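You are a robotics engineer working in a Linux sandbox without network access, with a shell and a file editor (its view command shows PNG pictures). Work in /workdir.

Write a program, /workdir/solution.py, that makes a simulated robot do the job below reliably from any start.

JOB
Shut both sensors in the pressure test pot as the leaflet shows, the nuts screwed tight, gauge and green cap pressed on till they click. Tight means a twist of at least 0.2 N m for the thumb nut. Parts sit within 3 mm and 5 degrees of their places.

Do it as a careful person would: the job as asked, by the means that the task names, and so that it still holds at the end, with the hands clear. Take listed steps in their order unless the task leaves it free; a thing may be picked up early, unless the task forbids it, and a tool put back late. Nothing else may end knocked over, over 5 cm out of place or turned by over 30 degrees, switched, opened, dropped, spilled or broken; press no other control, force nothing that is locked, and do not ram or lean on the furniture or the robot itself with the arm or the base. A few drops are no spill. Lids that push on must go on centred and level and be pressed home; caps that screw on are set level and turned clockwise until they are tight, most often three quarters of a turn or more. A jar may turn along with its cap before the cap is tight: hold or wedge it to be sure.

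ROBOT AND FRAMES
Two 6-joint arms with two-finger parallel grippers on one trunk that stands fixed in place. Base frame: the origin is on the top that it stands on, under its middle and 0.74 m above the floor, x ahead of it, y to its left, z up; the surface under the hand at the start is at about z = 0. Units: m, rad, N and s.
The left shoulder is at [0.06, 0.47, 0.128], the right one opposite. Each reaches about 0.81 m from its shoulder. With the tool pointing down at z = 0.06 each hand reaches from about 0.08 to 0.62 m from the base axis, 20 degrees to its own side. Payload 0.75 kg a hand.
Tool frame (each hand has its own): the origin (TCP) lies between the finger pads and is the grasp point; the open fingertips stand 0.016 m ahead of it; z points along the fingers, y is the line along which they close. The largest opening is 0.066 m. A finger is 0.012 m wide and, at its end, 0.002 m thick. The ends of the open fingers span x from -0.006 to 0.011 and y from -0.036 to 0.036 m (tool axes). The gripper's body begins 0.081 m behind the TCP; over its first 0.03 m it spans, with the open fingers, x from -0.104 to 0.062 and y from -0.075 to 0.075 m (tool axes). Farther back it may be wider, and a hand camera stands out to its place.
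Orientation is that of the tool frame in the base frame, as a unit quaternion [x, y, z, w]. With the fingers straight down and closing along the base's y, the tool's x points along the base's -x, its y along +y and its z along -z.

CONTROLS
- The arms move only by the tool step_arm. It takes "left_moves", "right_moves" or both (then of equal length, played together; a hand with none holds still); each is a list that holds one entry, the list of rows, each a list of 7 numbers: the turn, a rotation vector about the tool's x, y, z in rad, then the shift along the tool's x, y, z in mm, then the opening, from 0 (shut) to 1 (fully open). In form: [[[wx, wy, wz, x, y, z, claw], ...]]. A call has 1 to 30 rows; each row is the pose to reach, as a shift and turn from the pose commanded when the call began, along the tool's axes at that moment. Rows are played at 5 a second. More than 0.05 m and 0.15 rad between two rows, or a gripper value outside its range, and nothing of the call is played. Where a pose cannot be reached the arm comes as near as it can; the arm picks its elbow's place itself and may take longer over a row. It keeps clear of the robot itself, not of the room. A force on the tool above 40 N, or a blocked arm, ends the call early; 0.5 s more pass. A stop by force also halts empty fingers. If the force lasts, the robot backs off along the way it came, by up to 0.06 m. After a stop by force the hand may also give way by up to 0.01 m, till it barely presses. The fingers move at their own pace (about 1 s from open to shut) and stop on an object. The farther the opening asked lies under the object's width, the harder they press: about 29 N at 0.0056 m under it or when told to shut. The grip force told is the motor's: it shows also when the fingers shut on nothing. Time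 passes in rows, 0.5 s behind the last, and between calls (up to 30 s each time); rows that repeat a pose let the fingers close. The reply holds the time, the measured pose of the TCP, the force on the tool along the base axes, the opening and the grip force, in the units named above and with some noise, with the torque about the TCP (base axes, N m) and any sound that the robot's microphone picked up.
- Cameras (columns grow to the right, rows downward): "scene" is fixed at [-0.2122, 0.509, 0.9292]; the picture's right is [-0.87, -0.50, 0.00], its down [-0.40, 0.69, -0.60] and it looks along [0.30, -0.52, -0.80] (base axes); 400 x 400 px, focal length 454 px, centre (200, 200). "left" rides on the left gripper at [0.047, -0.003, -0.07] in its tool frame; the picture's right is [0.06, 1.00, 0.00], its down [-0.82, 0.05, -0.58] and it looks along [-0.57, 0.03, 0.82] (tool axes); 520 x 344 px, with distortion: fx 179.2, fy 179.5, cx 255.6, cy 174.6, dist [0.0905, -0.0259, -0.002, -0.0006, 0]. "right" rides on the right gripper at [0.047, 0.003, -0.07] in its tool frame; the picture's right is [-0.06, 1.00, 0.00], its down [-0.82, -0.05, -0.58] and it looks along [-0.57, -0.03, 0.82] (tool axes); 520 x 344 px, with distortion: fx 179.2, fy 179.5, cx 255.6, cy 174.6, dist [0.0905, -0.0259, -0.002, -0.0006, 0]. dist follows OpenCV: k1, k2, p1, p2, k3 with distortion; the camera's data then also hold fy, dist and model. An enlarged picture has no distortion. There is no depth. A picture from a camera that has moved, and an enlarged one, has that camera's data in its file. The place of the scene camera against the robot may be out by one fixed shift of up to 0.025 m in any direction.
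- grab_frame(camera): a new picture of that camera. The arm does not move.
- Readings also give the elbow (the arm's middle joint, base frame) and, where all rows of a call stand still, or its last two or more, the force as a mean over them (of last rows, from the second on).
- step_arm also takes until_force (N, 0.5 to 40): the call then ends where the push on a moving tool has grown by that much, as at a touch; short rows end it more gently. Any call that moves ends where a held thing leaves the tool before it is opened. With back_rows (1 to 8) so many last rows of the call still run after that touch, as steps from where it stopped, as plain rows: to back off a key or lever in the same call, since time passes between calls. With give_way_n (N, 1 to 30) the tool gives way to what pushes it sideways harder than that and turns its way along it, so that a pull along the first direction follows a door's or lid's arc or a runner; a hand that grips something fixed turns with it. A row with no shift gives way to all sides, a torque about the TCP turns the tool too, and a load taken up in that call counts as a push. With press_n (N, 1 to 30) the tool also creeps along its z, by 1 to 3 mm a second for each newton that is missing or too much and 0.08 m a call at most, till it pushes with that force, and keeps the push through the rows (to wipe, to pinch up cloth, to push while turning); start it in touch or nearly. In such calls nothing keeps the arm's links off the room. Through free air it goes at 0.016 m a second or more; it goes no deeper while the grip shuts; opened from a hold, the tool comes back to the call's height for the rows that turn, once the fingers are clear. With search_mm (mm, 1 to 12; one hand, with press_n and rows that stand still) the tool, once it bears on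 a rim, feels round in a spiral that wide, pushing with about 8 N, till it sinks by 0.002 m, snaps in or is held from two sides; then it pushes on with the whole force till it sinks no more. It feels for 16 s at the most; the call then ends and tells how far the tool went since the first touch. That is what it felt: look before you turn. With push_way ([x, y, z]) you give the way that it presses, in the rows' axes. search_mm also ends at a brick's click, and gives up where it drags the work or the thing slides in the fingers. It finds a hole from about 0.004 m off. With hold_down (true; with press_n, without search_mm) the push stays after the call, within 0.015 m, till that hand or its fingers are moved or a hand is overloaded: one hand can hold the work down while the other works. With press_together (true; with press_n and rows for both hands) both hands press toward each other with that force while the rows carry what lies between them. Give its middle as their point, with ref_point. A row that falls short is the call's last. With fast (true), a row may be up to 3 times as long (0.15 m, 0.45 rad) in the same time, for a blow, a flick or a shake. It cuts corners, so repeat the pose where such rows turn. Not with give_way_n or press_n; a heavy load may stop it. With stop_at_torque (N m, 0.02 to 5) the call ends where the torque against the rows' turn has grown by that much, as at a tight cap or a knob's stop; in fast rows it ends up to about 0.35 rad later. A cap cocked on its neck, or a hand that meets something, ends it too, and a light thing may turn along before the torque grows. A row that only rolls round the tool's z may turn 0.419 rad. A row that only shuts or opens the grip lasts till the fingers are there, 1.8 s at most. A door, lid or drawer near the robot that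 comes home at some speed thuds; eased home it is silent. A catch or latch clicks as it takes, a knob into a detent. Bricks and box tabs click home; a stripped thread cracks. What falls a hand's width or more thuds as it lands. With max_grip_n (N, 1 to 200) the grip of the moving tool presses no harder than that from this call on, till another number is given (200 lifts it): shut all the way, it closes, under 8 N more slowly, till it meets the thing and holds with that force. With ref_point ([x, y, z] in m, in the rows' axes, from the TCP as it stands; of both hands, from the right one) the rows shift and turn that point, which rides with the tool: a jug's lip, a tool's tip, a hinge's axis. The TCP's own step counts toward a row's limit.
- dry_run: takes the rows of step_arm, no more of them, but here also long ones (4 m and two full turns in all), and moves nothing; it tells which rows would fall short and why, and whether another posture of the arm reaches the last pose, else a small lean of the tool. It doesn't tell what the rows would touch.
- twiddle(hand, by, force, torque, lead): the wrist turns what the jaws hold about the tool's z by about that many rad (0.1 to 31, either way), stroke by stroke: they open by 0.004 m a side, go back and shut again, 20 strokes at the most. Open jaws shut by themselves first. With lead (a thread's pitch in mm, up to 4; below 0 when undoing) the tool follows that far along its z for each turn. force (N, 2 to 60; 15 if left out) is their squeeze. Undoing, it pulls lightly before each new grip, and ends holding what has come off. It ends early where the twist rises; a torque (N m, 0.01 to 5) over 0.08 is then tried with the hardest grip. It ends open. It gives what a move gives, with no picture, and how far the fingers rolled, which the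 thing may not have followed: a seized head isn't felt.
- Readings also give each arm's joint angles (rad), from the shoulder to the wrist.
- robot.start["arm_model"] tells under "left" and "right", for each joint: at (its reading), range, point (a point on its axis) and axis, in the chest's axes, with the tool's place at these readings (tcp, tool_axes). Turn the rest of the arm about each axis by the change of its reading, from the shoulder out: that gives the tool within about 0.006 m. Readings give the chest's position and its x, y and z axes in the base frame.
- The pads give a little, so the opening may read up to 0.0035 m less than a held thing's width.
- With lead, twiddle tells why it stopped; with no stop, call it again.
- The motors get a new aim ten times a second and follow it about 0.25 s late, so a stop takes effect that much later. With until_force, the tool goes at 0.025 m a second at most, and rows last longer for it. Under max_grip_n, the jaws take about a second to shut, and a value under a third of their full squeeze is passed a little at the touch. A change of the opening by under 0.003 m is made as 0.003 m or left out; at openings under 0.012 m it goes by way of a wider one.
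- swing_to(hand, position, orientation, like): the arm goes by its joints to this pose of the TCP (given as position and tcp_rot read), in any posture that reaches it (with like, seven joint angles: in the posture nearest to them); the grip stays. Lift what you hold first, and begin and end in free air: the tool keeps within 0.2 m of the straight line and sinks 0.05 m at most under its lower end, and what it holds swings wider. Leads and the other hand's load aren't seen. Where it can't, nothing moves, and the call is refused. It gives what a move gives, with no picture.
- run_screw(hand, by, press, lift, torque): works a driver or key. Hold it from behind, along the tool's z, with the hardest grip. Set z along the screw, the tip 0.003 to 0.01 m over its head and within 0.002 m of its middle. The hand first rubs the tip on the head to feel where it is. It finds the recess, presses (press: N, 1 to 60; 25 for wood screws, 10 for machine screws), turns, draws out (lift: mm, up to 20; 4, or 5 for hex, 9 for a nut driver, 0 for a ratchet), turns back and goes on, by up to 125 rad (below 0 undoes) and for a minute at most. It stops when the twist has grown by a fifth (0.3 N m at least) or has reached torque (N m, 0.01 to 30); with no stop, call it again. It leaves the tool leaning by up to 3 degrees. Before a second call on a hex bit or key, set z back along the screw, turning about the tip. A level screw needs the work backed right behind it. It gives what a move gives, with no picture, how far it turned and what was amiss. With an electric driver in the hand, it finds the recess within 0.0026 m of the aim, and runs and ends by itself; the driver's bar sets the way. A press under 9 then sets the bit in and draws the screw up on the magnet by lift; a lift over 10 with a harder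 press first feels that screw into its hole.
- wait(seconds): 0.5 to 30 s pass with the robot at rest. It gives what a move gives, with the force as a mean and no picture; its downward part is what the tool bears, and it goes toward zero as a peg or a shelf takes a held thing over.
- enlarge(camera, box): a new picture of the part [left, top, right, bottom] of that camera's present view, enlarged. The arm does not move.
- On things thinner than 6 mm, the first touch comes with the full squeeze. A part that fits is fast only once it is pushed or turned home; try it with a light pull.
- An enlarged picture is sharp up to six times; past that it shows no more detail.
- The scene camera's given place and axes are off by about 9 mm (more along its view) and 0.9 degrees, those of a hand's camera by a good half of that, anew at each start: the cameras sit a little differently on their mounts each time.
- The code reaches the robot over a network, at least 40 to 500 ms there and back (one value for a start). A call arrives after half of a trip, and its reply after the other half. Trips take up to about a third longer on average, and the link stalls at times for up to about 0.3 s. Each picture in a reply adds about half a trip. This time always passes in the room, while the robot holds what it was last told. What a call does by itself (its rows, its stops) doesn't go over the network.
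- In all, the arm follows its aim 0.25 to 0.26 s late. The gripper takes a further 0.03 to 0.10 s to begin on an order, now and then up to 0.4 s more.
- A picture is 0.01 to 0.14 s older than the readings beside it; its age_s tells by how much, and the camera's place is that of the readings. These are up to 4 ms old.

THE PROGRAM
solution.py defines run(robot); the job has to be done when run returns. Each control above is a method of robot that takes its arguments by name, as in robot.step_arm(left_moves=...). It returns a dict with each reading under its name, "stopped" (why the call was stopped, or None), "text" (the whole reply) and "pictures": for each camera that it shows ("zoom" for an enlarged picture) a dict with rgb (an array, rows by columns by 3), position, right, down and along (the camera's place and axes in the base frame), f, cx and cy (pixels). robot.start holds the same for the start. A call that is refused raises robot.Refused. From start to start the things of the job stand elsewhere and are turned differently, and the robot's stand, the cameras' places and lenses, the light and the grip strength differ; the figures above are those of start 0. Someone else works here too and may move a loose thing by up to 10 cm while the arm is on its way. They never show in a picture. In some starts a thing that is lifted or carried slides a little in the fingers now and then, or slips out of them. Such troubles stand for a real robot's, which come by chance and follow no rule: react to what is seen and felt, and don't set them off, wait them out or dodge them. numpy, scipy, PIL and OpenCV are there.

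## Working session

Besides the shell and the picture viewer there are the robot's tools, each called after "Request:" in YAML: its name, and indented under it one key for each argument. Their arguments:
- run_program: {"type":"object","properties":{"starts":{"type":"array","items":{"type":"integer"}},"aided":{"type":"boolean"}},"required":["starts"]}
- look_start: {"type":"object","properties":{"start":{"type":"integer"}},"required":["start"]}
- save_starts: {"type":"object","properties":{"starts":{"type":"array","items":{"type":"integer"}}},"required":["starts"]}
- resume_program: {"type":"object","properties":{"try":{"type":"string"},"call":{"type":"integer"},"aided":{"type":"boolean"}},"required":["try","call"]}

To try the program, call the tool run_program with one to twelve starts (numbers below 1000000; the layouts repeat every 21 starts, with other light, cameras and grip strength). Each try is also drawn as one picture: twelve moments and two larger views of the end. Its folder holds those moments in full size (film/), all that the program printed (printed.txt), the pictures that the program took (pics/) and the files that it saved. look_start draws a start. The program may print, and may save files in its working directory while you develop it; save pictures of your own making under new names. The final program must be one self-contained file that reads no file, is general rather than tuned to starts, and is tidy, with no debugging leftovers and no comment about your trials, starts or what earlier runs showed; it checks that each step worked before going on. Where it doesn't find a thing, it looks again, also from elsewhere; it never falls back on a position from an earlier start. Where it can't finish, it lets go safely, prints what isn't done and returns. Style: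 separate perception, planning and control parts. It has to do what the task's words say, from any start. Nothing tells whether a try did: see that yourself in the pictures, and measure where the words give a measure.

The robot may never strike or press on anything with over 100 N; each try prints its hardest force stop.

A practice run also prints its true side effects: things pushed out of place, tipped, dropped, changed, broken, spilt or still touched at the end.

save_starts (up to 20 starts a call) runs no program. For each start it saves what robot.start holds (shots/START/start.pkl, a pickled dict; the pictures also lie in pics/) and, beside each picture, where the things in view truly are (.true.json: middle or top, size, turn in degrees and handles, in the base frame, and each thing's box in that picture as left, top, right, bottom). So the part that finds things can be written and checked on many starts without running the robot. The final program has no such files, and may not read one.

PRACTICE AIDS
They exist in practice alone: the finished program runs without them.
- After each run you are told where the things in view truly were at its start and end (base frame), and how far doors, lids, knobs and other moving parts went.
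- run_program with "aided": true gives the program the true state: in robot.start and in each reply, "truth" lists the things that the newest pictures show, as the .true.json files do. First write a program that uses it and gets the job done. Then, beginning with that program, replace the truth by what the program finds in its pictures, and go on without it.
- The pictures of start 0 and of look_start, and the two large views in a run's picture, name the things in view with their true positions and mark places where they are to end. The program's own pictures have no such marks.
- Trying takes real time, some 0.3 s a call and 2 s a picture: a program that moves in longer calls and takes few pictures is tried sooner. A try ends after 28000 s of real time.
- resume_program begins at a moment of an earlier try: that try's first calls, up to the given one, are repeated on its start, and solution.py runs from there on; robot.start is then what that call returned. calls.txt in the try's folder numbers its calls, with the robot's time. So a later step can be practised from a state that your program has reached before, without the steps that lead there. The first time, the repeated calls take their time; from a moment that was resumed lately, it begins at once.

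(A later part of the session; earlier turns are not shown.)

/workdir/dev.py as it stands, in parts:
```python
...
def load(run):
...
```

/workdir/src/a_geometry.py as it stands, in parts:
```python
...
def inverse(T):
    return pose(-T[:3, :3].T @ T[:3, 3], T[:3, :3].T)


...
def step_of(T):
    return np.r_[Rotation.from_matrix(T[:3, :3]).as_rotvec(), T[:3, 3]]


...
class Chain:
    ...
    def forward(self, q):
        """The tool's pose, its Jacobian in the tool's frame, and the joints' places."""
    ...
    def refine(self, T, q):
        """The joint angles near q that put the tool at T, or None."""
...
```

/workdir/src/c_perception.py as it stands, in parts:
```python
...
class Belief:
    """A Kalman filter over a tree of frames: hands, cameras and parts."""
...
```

```bash
cd /workdir && cat > t7.py <<'E'
from lab import *
np.set_printoptions(precision=1,suppress=True,linewidth=190,formatter={'float':lambda x:f'{x:5.1f}'})
rec=pickle.load(open('runs/013_start0/rec.pkl','rb')); B=Belief(pickle.load(open('shots/0/start.pkl','rb')))
h='right'; K=B.chains[h]; G=rec[0]['C'][h]; s=np.array([1000]*3+[1]*3); q0=K.refine(G,rec[0]['q'][h])
for r in rec[:36]:
    print(r['tag'].ljust(8),'want',step_of(inverse(G)@r['C'][h])*s,'got',step_of(inverse(G)@K.forward(r['q'][h])[0])*s,'q',(r['q'][h]-q0)*1000,'qc',(K.refine(r['C'][h],q0)-q0)*1000)
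E
python3 t7.py
```

```text
same     want [  0.0   0.0   0.0   0.0   0.0   0.0] got [ -5.3  13.4   5.8  -0.9   1.0   2.4] q [ -0.1  15.6 -18.0   5.3  15.8   5.9] qc [  0.0   0.0   0.0   0.0   0.0   0.0]
same     want [  0.0   0.0   0.0   0.0   0.0   0.0] got [ -5.6  13.6   5.1  -0.9   0.6   2.9] q [ -1.1  15.9 -16.9   5.7  14.6   4.2] qc [  0.0   0.0   0.0   0.0   0.0   0.0]
same     want [  0.0   0.0   0.0   0.0   0.0   0.0] got [ -5.5  13.2   5.4  -1.1   0.3   2.1] q [ -1.6  16.4 -20.5   5.5  17.3   4.1] qc [  0.0   0.0   0.0   0.0   0.0   0.0]
same     want [  0.0   0.0   0.0   0.0   0.0   0.0] got [ -5.2  19.8   5.9  -0.8  -0.1   6.3] q [ -2.3  20.3 -12.9   5.3  12.4   3.9] qc [  0.0   0.0   0.0   0.0   0.0   0.0]
same     want [  0.0   0.0   0.0   0.0   0.0   0.0] got [ -5.5  19.4   5.5  -0.6   0.3   5.8] q [ -1.6  19.4 -13.1   5.5  13.1   4.1] qc [  0.0   0.0   0.0   0.0   0.0   0.0]
same     want [  0.0   0.0   0.0   0.0   0.0   0.0] got [ -5.5  16.7   5.4  -1.2   0.3   3.7] q [ -1.6  19.8 -20.7   5.5  17.6   4.1] qc [  0.0   0.0   0.0   0.0   0.0   0.0]
same     want [  0.0   0.0   0.0   0.0   0.0   0.0] got [ -5.5  17.8   5.5  -1.2   0.3   4.7] q [ -1.6  20.7 -18.9   5.5  16.1   4.1] qc [  0.0   0.0   0.0   0.0   0.0   0.0]
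same     want [  0.0   0.0   0.0   0.0   0.0   0.0] got [ -5.6  17.3   5.2  -1.2   0.5   4.6] q [ -1.3  20.0 -18.1   5.6  15.4   4.2] qc [  0.0   0.0   0.0   0.0   0.0   0.0]
same     want [  0.0   0.0   0.0   0.0   0.0   0.0] got [ -5.5  19.1   5.4  -1.1   0.4   6.7] q [ -1.4  21.0 -12.7   5.6  10.8   4.1] qc [  0.0   0.0   0.0   0.0   0.0   0.0]
vert     want [ -5.2   1.6   1.7   1.0  -1.8  -1.0] got [ -9.1  19.6   7.0  -0.7  -2.2   6.0] q [ -8.1  20.0 -13.4   9.1  13.0  -0.7] qc [ -5.6  -3.1   1.8   5.1   2.9  -3.7]
vert     want [ -1.7  -4.7   7.0  -0.7   0.5  -0.4] got [ -9.9  12.8   6.9  -2.3   0.0   6.7] q [ -3.9  20.8 -12.4   9.9   4.4   3.3] qc [  0.3  -0.8   0.0   1.7  -3.9   7.3]
vert     want [  6.3   5.3   2.5  -3.3   0.1   1.0] got [ -7.0  12.5   6.4  -4.2  -0.7   3.9] q [ -4.1  29.7 -36.8   7.0  19.6   2.7] qc [  2.7  19.6 -29.3  -6.3  15.1   4.9]
vert     want [  4.0  -2.5   7.3  -2.0  -1.0   1.4] got [ -5.1  21.2   6.2  -2.6  -0.8   9.9] q [ -3.6  29.4 -16.2   5.1   8.1   2.7] qc [ -0.4   6.4  -6.1  -4.0  -2.8   6.8]
vert     want [  0.2   8.0   0.8  -0.9  -0.6  -1.6] got [ -5.5  23.6   1.5  -1.9  -0.3   2.9] q [ -2.8  29.7 -40.1   5.4  34.0  -0.9] qc [ -1.0  11.8 -25.2  -0.2  21.4  -0.3]
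vert     want [ -5.1   2.5   2.3   1.9  -1.1   2.5] got [ -7.6  35.4   3.4   0.4  -0.7  17.2] q [ -4.4  28.6   9.7   7.5  -2.8  -0.9] qc [ -4.3  -6.7  19.6   5.1 -10.4  -1.9]
vert     want [ -1.1   6.3  -1.7  -1.1   0.4   1.5] got [ -7.1  21.8   3.2  -2.3  -0.8   8.3] q [ -4.3  28.7 -20.4   7.0  13.5  -0.8] qc [  0.3  10.3 -12.1   1.1   8.1  -1.4]
vert     want [  0.6  -2.3  -5.4  -2.1   0.8   1.5] got [ -6.6  17.2   0.7  -3.6  -0.4   7.9] q [ -3.4  30.6 -24.9   6.5  11.5  -2.4] qc [  1.8   7.1  -6.9  -0.6  -2.5  -3.6]
vert     want [ -0.7  -4.3   3.5  -1.9  -1.1   0.9] got [ -7.4  20.9   3.7  -2.9  -1.0  11.2] q [ -4.9  30.6 -13.8   7.4   4.1  -1.0] qc [ -2.4   4.6  -4.6   0.7  -4.3   1.1]
vertslow want [ -9.0   1.5  -2.3   0.2  -0.1   0.3] got [-12.0  25.5  -1.5  -1.8  -0.3   9.3] q [ -5.3  29.9 -18.9  11.8  14.6  -6.4] qc [ -3.8   0.6   0.0   9.0   1.0  -5.8]
vertslow want [  2.8  -3.0   5.7   1.1   1.3   1.7] got [ -7.6  25.9   7.2  -1.3   1.0  13.3] q [ -1.1  27.6  -1.6   7.7  -0.0   6.2] qc [  3.7  -7.7  18.7  -2.8 -14.0   9.3]
vertslow want [  3.2   3.4   0.3  -2.1  -0.2  -1.2] got [ -6.8  18.6  -1.3  -4.4   0.6   4.7] q [ -1.5  36.1 -45.0   6.8  27.5  -2.5] qc [  0.8  12.9 -25.5  -3.2  15.9   1.0]
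vertslow want [ -5.7   1.0  -2.3  -1.5  -1.6   0.4] got [-12.0  24.5   0.4  -3.3  -2.3   9.3] q [ -9.2  35.8 -29.0  11.8  17.8  -8.3] qc [ -5.4   7.8 -11.7   5.7   5.0  -7.4]
vertslow want [  1.4   5.3  -0.1   1.6   2.1   1.7] got [ -8.4  34.5  -0.2  -0.9   2.1  15.4] q [  0.9  33.3  -4.2   8.4   5.4   0.9] qc [  4.8  -2.5   9.9  -1.4  -2.1   4.7]
vertslow want [ -9.5   4.9   1.4   0.6   0.6   0.6] got [-13.9  32.8   2.7  -0.9  -0.1  11.4] q [ -5.6  32.1 -15.4  13.7  16.2  -2.5] qc [ -2.7   1.5  -0.5   9.5   4.0  -1.0]
vertslow want [  1.3  -1.4  -7.6  -0.2  -1.2   1.6] got [ -9.9  26.6  -4.8  -2.0  -0.7  12.2] q [ -5.2  31.6 -12.1   9.7   7.2  -9.7] qc [ -1.9  -0.8   6.7  -1.3  -7.4  -9.5]
vertslow want [ -1.2   0.3  -3.4  -0.8  -0.0  -2.2] got [ -6.6  21.3  -5.9  -2.7  -0.5   6.5] q [ -3.6  30.4 -29.2   6.5  20.1  -9.2] qc [ -0.5   4.1 -14.4   1.2  10.5  -3.8]
vertslow want [  1.2  -0.4  -4.7  -3.6   0.8  -0.4] got [ -6.9  10.9  -5.6  -5.5   0.8   2.9] q [ -1.2  34.6 -48.5   6.9  24.8  -6.4] qc [  2.0  16.0 -28.2  -1.2  11.8  -2.8]
diag     want [ -2.1  -0.9   7.3  -0.1   0.1  -2.2] got [ -8.6  19.5  10.5  -1.1   0.1   5.5] q [ -3.2  21.5 -17.6   8.6  15.6   7.6] qc [ -0.6  -0.1  -7.2   2.1   6.4   6.8]
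diag     want [  6.6   3.7   4.3   0.1   1.4   0.6] got [  5.7  17.2   8.5  -1.2   3.1   5.3] q [  8.4  20.0 -15.7  -5.4  12.9  16.6] qc [  5.4   2.9  -3.0  -6.6   3.8   9.4]
diag     want [  2.5  -0.6  -5.9   1.5  -2.9  -0.4] got [  1.9  10.8  -3.6   0.1  -1.7   2.8] q [ -2.6   9.0  -5.6  -1.9   7.5  -6.3] qc [ -4.8  -7.3  11.0  -2.5  -4.3 -10.8]
diag     want [ -0.8  -4.2   2.5  -0.3  -0.7   0.8] got [ -6.6   0.5   8.0  -1.9   0.1  -1.2] q [ -2.4   9.2 -19.4   6.6  10.7   5.9] qc [ -1.6  -2.5   6.7   0.8  -8.4   0.8]
diag     want [ -1.9   5.6   1.4  -0.7  -2.9  -2.0] got [ -3.3  -0.5   4.9  -1.6  -1.7  -7.6] q [ -4.7   8.7 -39.9   3.3  30.7   0.4] qc [ -6.6   8.6 -20.9   1.9  17.9  -5.1]
diag     want [  4.3  -0.2  -1.1   2.5  -1.9  -0.9] got [ -0.1  12.2   1.8   0.9  -1.4   3.2] q [ -2.8   6.4   0.1   0.1   5.7  -1.1] qc [ -2.1 -11.0  15.3  -4.4  -4.6  -3.4]
diag     want [ -1.9   2.3  -2.7  -0.9  -2.4   1.1] got [ -5.4  -3.9   2.2  -2.0  -1.3  -4.7] q [ -4.7   6.5 -26.5   5.4  16.1  -2.3] qc [ -5.6   6.1  -6.5   1.9   2.8  -8.1]
diag     want [  3.2  -1.9   0.7  -1.9  -0.7   2.1] got [  0.1  -5.7   7.1  -2.7   0.5  -2.4] q [  1.1   7.4 -20.3  -0.2   7.3   8.2] qc [ -0.1   6.7  -4.2  -3.2  -4.3   0.4]
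diag     want [  0.5   9.2  -3.1   0.9  -0.3   0.8] got [ -7.4  12.4   0.2   0.8   0.6   1.3] q [ -1.8   7.4  -8.0   7.4  13.0  -1.2] qc [ -0.4   4.2  -4.2  -0.6   9.2  -3.5]
```

```bash
cd /workdir && ls && wc -l src/*.py && cat src/a_geometry.py src/b_parts.py
```

```text
dev.py
e6.py
e7.py
e8.py
e9.py
kin_005_start0.pkl
kin_005_start1.pkl
lab.py
mont.py
old
pics
runs
shots
solution.py
src
start0
t1.py
t2.py
t3.py
t4.py
t5.py
t6.py
t7.py
v
xlib.py
  270 src/a_geometry.py
   84 src/b_parts.py
  395 src/c_perception.py
  102 src/e_control.py
  851 total
import functools

import cv2
import numpy as np
from scipy.spatial.transform import Rotation

# ======================================================================
# Geometry. Lengths are in mm, poses are 4 x 4 matrices.
# ======================================================================

DEG = np.pi / 180
UP = np.array([0.0, 0.0, 1.0])


def pose(position=(0, 0, 0), rotation=None):
    T = np.eye(4)
    T[:3, 3] = position
    if rotation is not None:
        T[:3, :3] = rotation
    return T


def shift(x=0.0, y=0.0, z=0.0):
    return pose((x, y, z))


def turn(x=0.0, y=0.0, z=0.0):
    """The pose that only turns, by this rotation vector."""
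    return pose(rotation=cv2.Rodrigues(np.array([x, y, z], float))[0])


def inverse(T):
    return pose(-T[:3, :3].T @ T[:3, 3], T[:3, :3].T)


def apply(T, points):
    return np.asarray(points, float) @ T[:3, :3].T + T[:3, 3]


def step_pose(step):
    """The pose for a step [rotation vector, shift]."""
    return shift(*step[3:]) @ turn(*step[:3])


def step_of(T):
    return np.r_[Rotation.from_matrix(T[:3, :3]).as_rotvec(), T[:3, 3]]


def adjoint(T):
    """Carries a small step from the frame T to the frame that T is given in."""
    R, p = T[:3, :3], T[:3, 3]
    return np.block([[R, np.zeros((3, 3))], [np.cross(p, R.T).T, R]])


def unit(v):
    v = np.asarray(v, float)
    return v / np.maximum(np.linalg.norm(v, axis=-1, keepdims=True), 1e-12)


def length(v):
    return float(np.linalg.norm(v))


def wrap(angle, period=2 * np.pi):
    return (angle + period / 2) % period - period / 2


def bearing(v):
    return float(np.arctan2(v[1], v[0]))


def compass(angle):
    return np.array([np.cos(angle), np.sin(angle), 0.0])


def tilt_of(T):
    return float(np.arccos(np.clip(T[2, 2], -1, 1)))


class Round:
    """An upright cylinder, cone or tube. `skin` and `top` name how its faces look."""

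    def __init__(self, skin, radius, z0, z1, at=(0, 0), top_radius=None, bore=0.0, top=None):
        self.skin, self.top = skin, top or skin
        self.r0, self.r1 = radius, radius if top_radius is None else top_radius
        self.z0, self.z1, self.bore = z0, z1, bore
        self.at = np.array([at[0], at[1], 0.0])
        self.slope = (self.r1 - self.r0) / (z1 - z0)

    def hit(self, eye, rays):
        """How far along each ray the solid is met, and whether on its top."""
        o = eye - self.at
        dx, dy, dz = rays.T
        cap_z, cap_r = (self.z1, self.r1) if o[2] > self.z1 else (self.z0, self.r0)
        t = (cap_z - o[2]) / dz
        rho = np.hypot(o[0] + t * dx, o[1] + t * dy)
        cap = np.where((t > 0) & (rho <= cap_r) & (rho >= self.bore), t, np.inf)
        best = cap
        walls = [(self.r0 + self.slope * (o[2] - self.z0), self.slope, -1)]
        if self.bore:
            walls.append((self.bore, 0.0, 1))
        for r, k, side in walls:
            a = dx * dx + dy * dy - (k * dz) ** 2
            b = o[0] * dx + o[1] * dy - k * r * dz
            disc = b * b - a * (o[0] ** 2 + o[1] ** 2 - r * r)
            t = (-b + side * np.sqrt(np.maximum(disc, 0))) / a
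            z = o[2] + t * dz
            met = (disc > 0) & (t > 0) & (z >= self.z0) & (z <= self.z1)
            best = np.minimum(best, np.where(met, t, np.inf))
        return best, (best == cap) & (o[2] > self.z1)

    def edges(self, eye, spacing):
        """Points and tangents on the rims and on the outline seen from `eye`."""
        points, tangents = [], []
        rims = [(self.r0, self.z0), (self.r1, self.z1)] if self.z1 - self.z0 > 0.1 else [(self.r1, self.z1)]
        if self.bore:
            rims += [(self.bore, z) for _, z in rims]
        for r, z in rims:
            a = np.linspace(0, 2 * np.pi, max(10, int(2 * np.pi * r / spacing)), endpoint=False)
            points.append(np.c_[r * np.cos(a), r * np.sin(a), np.full(len(a), z)])
            tangents.append(np.c_[-np.sin(a), np.cos(a), np.zeros(len(a))])
        o = eye - self.at
        cosine = (self.r0 + self.slope * (o[2] - self.z0)) / max(np.hypot(o[0], o[1]), 1e-9)
        count = int(round((self.z1 - self.z0) / spacing))
        if abs(cosine) < 1 and count:
            s = (np.arange(count)[:, None] + 0.5) / count
            for side in (-1, 1):
                out = compass(bearing(o) + side * np.arccos(cosine))
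                foot, head = out * self.r0 + UP * self.z0, out * self.r1 + UP * self.z1
                points.append(foot + s * (head - foot))
                tangents.append(np.tile(unit(head - foot), (count, 1)))
        return np.vstack(points) + self.at, np.vstack(tangents)

    def distance(self, points):
        """How far the points are from the solid, about; below zero inside."""
        p = points - self.at
        rho = np.hypot(p[..., 0], p[..., 1])
        radial = rho - max(self.r0, self.r1)
        if self.bore:
            radial = np.maximum(radial, self.bore - rho)
        axial = np.maximum(self.z0 - p[..., 2], p[..., 2] - self.z1)
        return np.hypot(np.maximum(radial, 0), np.maximum(axial, 0)) + np.minimum(np.maximum(radial, axial), 0)


class Block:
    """A box along the axes, which may taper to `top_x` and `top_y`."""

    def __init__(self, skin, x, y, z, top=None, top_x=None, top_y=None):
        self.skin, self.top = skin, top or skin
        levels = ((x, y, z[0]), (top_x or x, top_y or y, z[1]))
        self.corners = np.array([[(xs[i], ys[j], h) for i, j in ((0, 0), (1, 0), (1, 1), (0, 1))]
                                 for xs, ys, h in levels], float)
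        low, high = self.corners
        sides = unit(np.cross(np.roll(low, -1, axis=0) - low, high - low))
        self.normals = np.vstack([sides, -UP, UP])
        self.offsets = np.r_[(sides * low).sum(axis=1), -z[0], z[1]]

    def hit(self, eye, rays):
        along = rays @ self.normals.T
        t = (self.offsets - self.normals @ eye) / along
        entries = np.where(along < 0, t, -np.inf)
        near, far = entries.max(axis=1), np.where(along < 0, np.inf, t).min(axis=1)
        return np.where((near < far) & (near > 0), near, np.inf), near == entries[:, 5]

    def edges(self, eye, spacing):
        low, high = self.corners
        starts = np.vstack([low, high, low])
        spans = np.vstack([np.roll(low, -1, axis=0), np.roll(high, -1, axis=0), high]) - starts
        counts = np.round(np.linalg.norm(spans, axis=1) / spacing).astype(int)
        which = np.repeat(np.arange(12), counts)
        share = np.concatenate([(np.arange(n) + 0.5) / max(n, 1) for n in counts])
        return starts[which] + share[:, None] * spans[which], unit(spans)[which]

    def distance(self, points):
        beyond = points @ self.normals.T - self.offsets
        return np.linalg.norm(np.maximum(beyond, 0), axis=-1) + np.minimum(beyond.max(axis=-1), 0)


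class Shape:
    """A rigid body made of solids."""

    def __init__(self, *solids):
        self.solids = solids
        self.points = np.vstack([solid.edges(np.array([1e4, 0, 0]), 8.0)[0] for solid in solids])
        self.low, self.high = self.points.min(axis=0), self.points.max(axis=0)
        self.middle = (self.low + self.high) / 2
        self.radius = np.linalg.norm(self.points - self.middle, axis=1).max() + 1

    def distance(self, points):
        return np.min([solid.distance(points) for solid in self.solids], axis=0)


@functools.lru_cache(None)
def bar(radius, span):
    return Shape(Round('robot', radius, 0, span))


def link(start, end, radius):
    """Pose and shape of a round bar between two points."""
    span = np.subtract(end, start)
    side = unit(np.cross(span, (0.36, 0.48, 0.8)))
    return pose(start, np.c_[side, np.cross(unit(span), side), unit(span)]), bar(radius, round(length(span)))


class Chain:
    """The kinematics of one arm."""

    JOINTS = [0, 1, 3, 4, 5, 6]

    def __init__(self, model, chest):
        self.home = np.array(model['at'])[self.JOINTS]
        self.limits = np.array(model['range'])[self.JOINTS]
        self.pivots = apply(chest, np.array(model['point'])[self.JOINTS] * 1000)
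        self.axes = unit(np.array(model['axis'])[self.JOINTS]) @ chest[:3, :3].T
        axes = Rotation.from_matrix(np.array(model['tool_axes']).T).as_matrix()
        self.tool = chest @ pose(np.array(model['tcp']) * 1000, axes)
        self.shoulder, self.elbow, self.wrist = self.pivots[[1, 2, 4]]

    def forward(self, q):
        """The tool's pose, its Jacobian in the tool's frame, and the joints' places."""
        R, p = np.eye(3), np.zeros(3)
        axes, pivots = np.zeros((6, 3)), np.zeros((6, 3))
        for i in range(6):
            axes[i], pivots[i] = R @ self.axes[i], R @ self.pivots[i] + p
            R = R @ cv2.Rodrigues(self.axes[i] * (q[i] - self.home[i]))[0]
            p = pivots[i] - R @ self.pivots[i]
        T = pose(p, R) @ self.tool
        R = T[:3, :3]
        return T, np.vstack([(axes @ R).T, (np.cross(axes, T[:3, 3] - pivots) @ R).T]), pivots

    def refine(self, T, q):
        """The joint angles near q that put the tool at T, or None."""
        q = np.array(q, float)
        for _ in range(12):
            reached, J, _ = self.forward(q)
            miss = step_of(inverse(reached) @ T)
            if length(miss[:3]) < 1e-5 and length(miss[3:]) < 3e-3:
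                return q
            change = np.linalg.lstsq(J, miss, rcond=None)[0]
            q += change * min(1.0, 0.6 / np.abs(change).max())
        return None

    def solve(self, T):
        """The joint angles, elbow up, that put the tool at T, or None."""
        upper, fore = length(self.elbow - self.shoulder), length(self.wrist - self.elbow)

        def posture(wrist):
            out = wrist - self.shoulder
            span = length(out)
            lift = np.arccos(np.clip((upper ** 2 + span ** 2 - fore ** 2) / (2 * upper * span), -1, 1))
            bend = np.arccos(np.clip((upper ** 2 + fore ** 2 - span ** 2) / (2 * upper * fore), -1, 1))
            return np.array([bearing(out), -np.arcsin(out[2] / span) - lift, -bend])

        wrist = apply(T @ inverse(self.tool), self.wrist)
        if length(wrist - self.shoulder) > upper + fore - 2:
            return None
        change = posture(wrist) - posture(self.wrist)
        q = self.home.copy()
        q[:3] += wrap(change[0]) * np.sign(self.axes[0, 2]), change[1], change[2]
        for joint in (4, 5):
            reached, J, _ = self.forward(q)
            axis, which = reached[:3, :3] @ J[:3, joint], 2 if joint == 4 else 0
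            now, wanted = (v - axis * (v @ axis) for v in (reached[:3, which], T[:3, which]))
            q[joint] += np.arctan2(np.cross(now, wanted) @ axis, now @ wanted)
        q = self.refine(T, q)
        return None if q is None else wrap(q)

    def margin(self, q):
        """How far the nearest joint is from its limit."""
        return float(np.minimum(q - self.limits[:, 0], self.limits[:, 1] - q).min())


# ======================================================================
# The parts and the robot: their sizes and looks.
# ======================================================================

HANDS = ('left', 'right')
OPEN = 66.0

# How a face stands out: by its lightness, its red against green and its blue against green (all as
# logarithms), and how much a step in lightness of either sign counts as well.
SKINS = {
    'ground': (0, 0, 0, 0), 'robot': (-1, 0, 0, 0), 'black': (-1, 0, 0, 0), 'hole': (-1, 0, 0, 0),
    'white': (1, 0, 0, 0), 'red': (0, 1, 0, 0), 'green': (0, -1, -0.5, 0), 'blue': (0, -0.7, 0.7, 0),
    'yellow': (0, 0, -1, 0), 'yellow top': (1, 0, -1, 0), 'brass': (0, 0.3, -1, 0), 'wood': (0, 1, -0.5, 0),
    'steel': (0, 0, 1.5, 0.6), 'steel top': (0, 0, 1.5, 0.6), 'glass': (0, -3, 1, 0.2),
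}
SKIN_NUMBER = {skin: number for number, skin in enumerate(SKINS)}
SKIN_WEIGHTS = np.array(list(SKINS.values()), float)

RODS = [62 * compass(angle * DEG) for angle in (90, 210, 330)]
ROD_TOP = 130.0
INLET = np.array([0.0, -91.1, 0.0])
INLET_TOP = 35.2
SLOT = 10.05

SHAPES = {
    'base': Shape(
        Round('steel', 74, 1, 13.3), Round('steel', 74, 13.3, 14, top_radius=73.3, top='steel top'),
        Round('steel', 44.5, 14, 24), Round('steel', 44.5, 24, 26, top_radius=42.5, top='steel top'),
        Block('steel', (-13.5, 13.5), (-103.7, -70), (0, 14.1), top='steel top'),
        Round('brass', 6.5, 14.1, 24.1, INLET), Round('brass', 3.7, 24.1, INLET_TOP - 0.7, INLET),
        Round('brass', 3.7, INLET_TOP - 0.7, INLET_TOP, INLET, top_radius=3),
        *[Round('steel', 3, 14, ROD_TOP - 3, rod) for rod in RODS],
        *[Round('steel', 2.5, ROD_TOP - 3, ROD_TOP, rod, top_radius=2) for rod in RODS]),
    'lower seal': Shape(Round('black', 52.5, 0, 6, bore=45.5)),
    'upper seal': Shape(Round('red', 54, 5.7, 8, bore=45.4), Round('red', 54, 0, 5.7, bore=50.5)),
    'cradle': Shape(
        Block('yellow', (-37, 37), (-21, 21), (0, 5)),
        *[Block('yellow', (-37, 37), y, (5, 20), top='yellow top') for y in ((-21, -16.5), (-3.6, 3.6), (16.5, 21))],
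        *[Block('yellow', x, (-21, 21), (5, 20), top='yellow top') for x in ((-37, -34.6), (34.6, 37))]),
    'sensor': Shape(Block('black', (-32.5, 32.5), (-6.15, 6.15), (0, 29.7)), Round('steel', 4.1, 29.7, 68)),
    'barrel': Shape(Round('glass', 50, 0, 90, bore=45.3)),
    'lid': Shape(
        Round('blue', 72, 6, 12.2), Round('blue', 72, 12.2, 13.2, top_radius=71),
        Round('brass', 10.9, 13.2, 34.7), Round('brass', 10.9, 34.7, 35, top_radius=10.6),
        Round('hole', 4.3, 35, 35.02), *[Round('hole', 3.55, 13.2, 13.22, rod) for rod in RODS]),
    'nut': Shape(Round('brass', 7.5, 0, 5), Round('brass', 12.37, 5, 14), Round('brass', 12.37, 14, 15, top_radius=11.3)),
    'gauge': Shape(Round('black', 24.9, 19, 42.3), Round('black', 24.9, 42.3, 43, top_radius=24.2),
                   Round('white', 22.85, 43, 43.02)),
    'cap': Shape(Round('green', 7, 0, 14)),
    'holder': Shape(Block('wood', (-75, 75), (-34, 34), (0, 16))),
}

MAST = [(np.eye(4), Shape(Round('robot', 52, 0, 62), Round('robot', 35, 62, 106))),
        link((-3, 0, 100), (-195, 0, 710), 23)]


def across(side, opening, inner, outer):
    return tuple(sorted((side * (opening / 2 + inner), side * (opening / 2 + outer))))


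def finger(side, opening, spare=0.0):
    """One finger in the tool's frame; `spare` makes it that much stouter."""
    return Block('robot', (-23.3 - spare, 20 + spare), across(side, opening, 6 - spare, 28.8 + spare),
                 (-45, 14.56 + spare), top_x=(-1.46 - spare, 8.54 + spare),
                 top_y=across(side, opening, -0.1 - spare, 1.56 + spare))


@functools.lru_cache(None)
def gripper(opening):
    """The gripper with its cameras in the tool's frame, for an opening in whole mm."""
    return Shape(
        *[finger(side, opening, 1.0) for side in (1, -1)],
        *[Block('robot', (-25, 22), across(side, opening, 4, 38), (-73, -42)) for side in (1, -1)],
        Block('robot', (-19, 19), (-75, 75), (-102, -72)),
        Block('robot', (-43, -19), (-13, 13), (-135, -85)),
        Block('robot', (-110, -58), (-26, 26), (-145, -88)),
        Block('robot', (19, 64), (-14, 14), (-112, -82)),
        Block('robot', (-42, 32), (-36, 36), (-225, -102)))


def kind_of(name):
    return name.rstrip(' 123')
```

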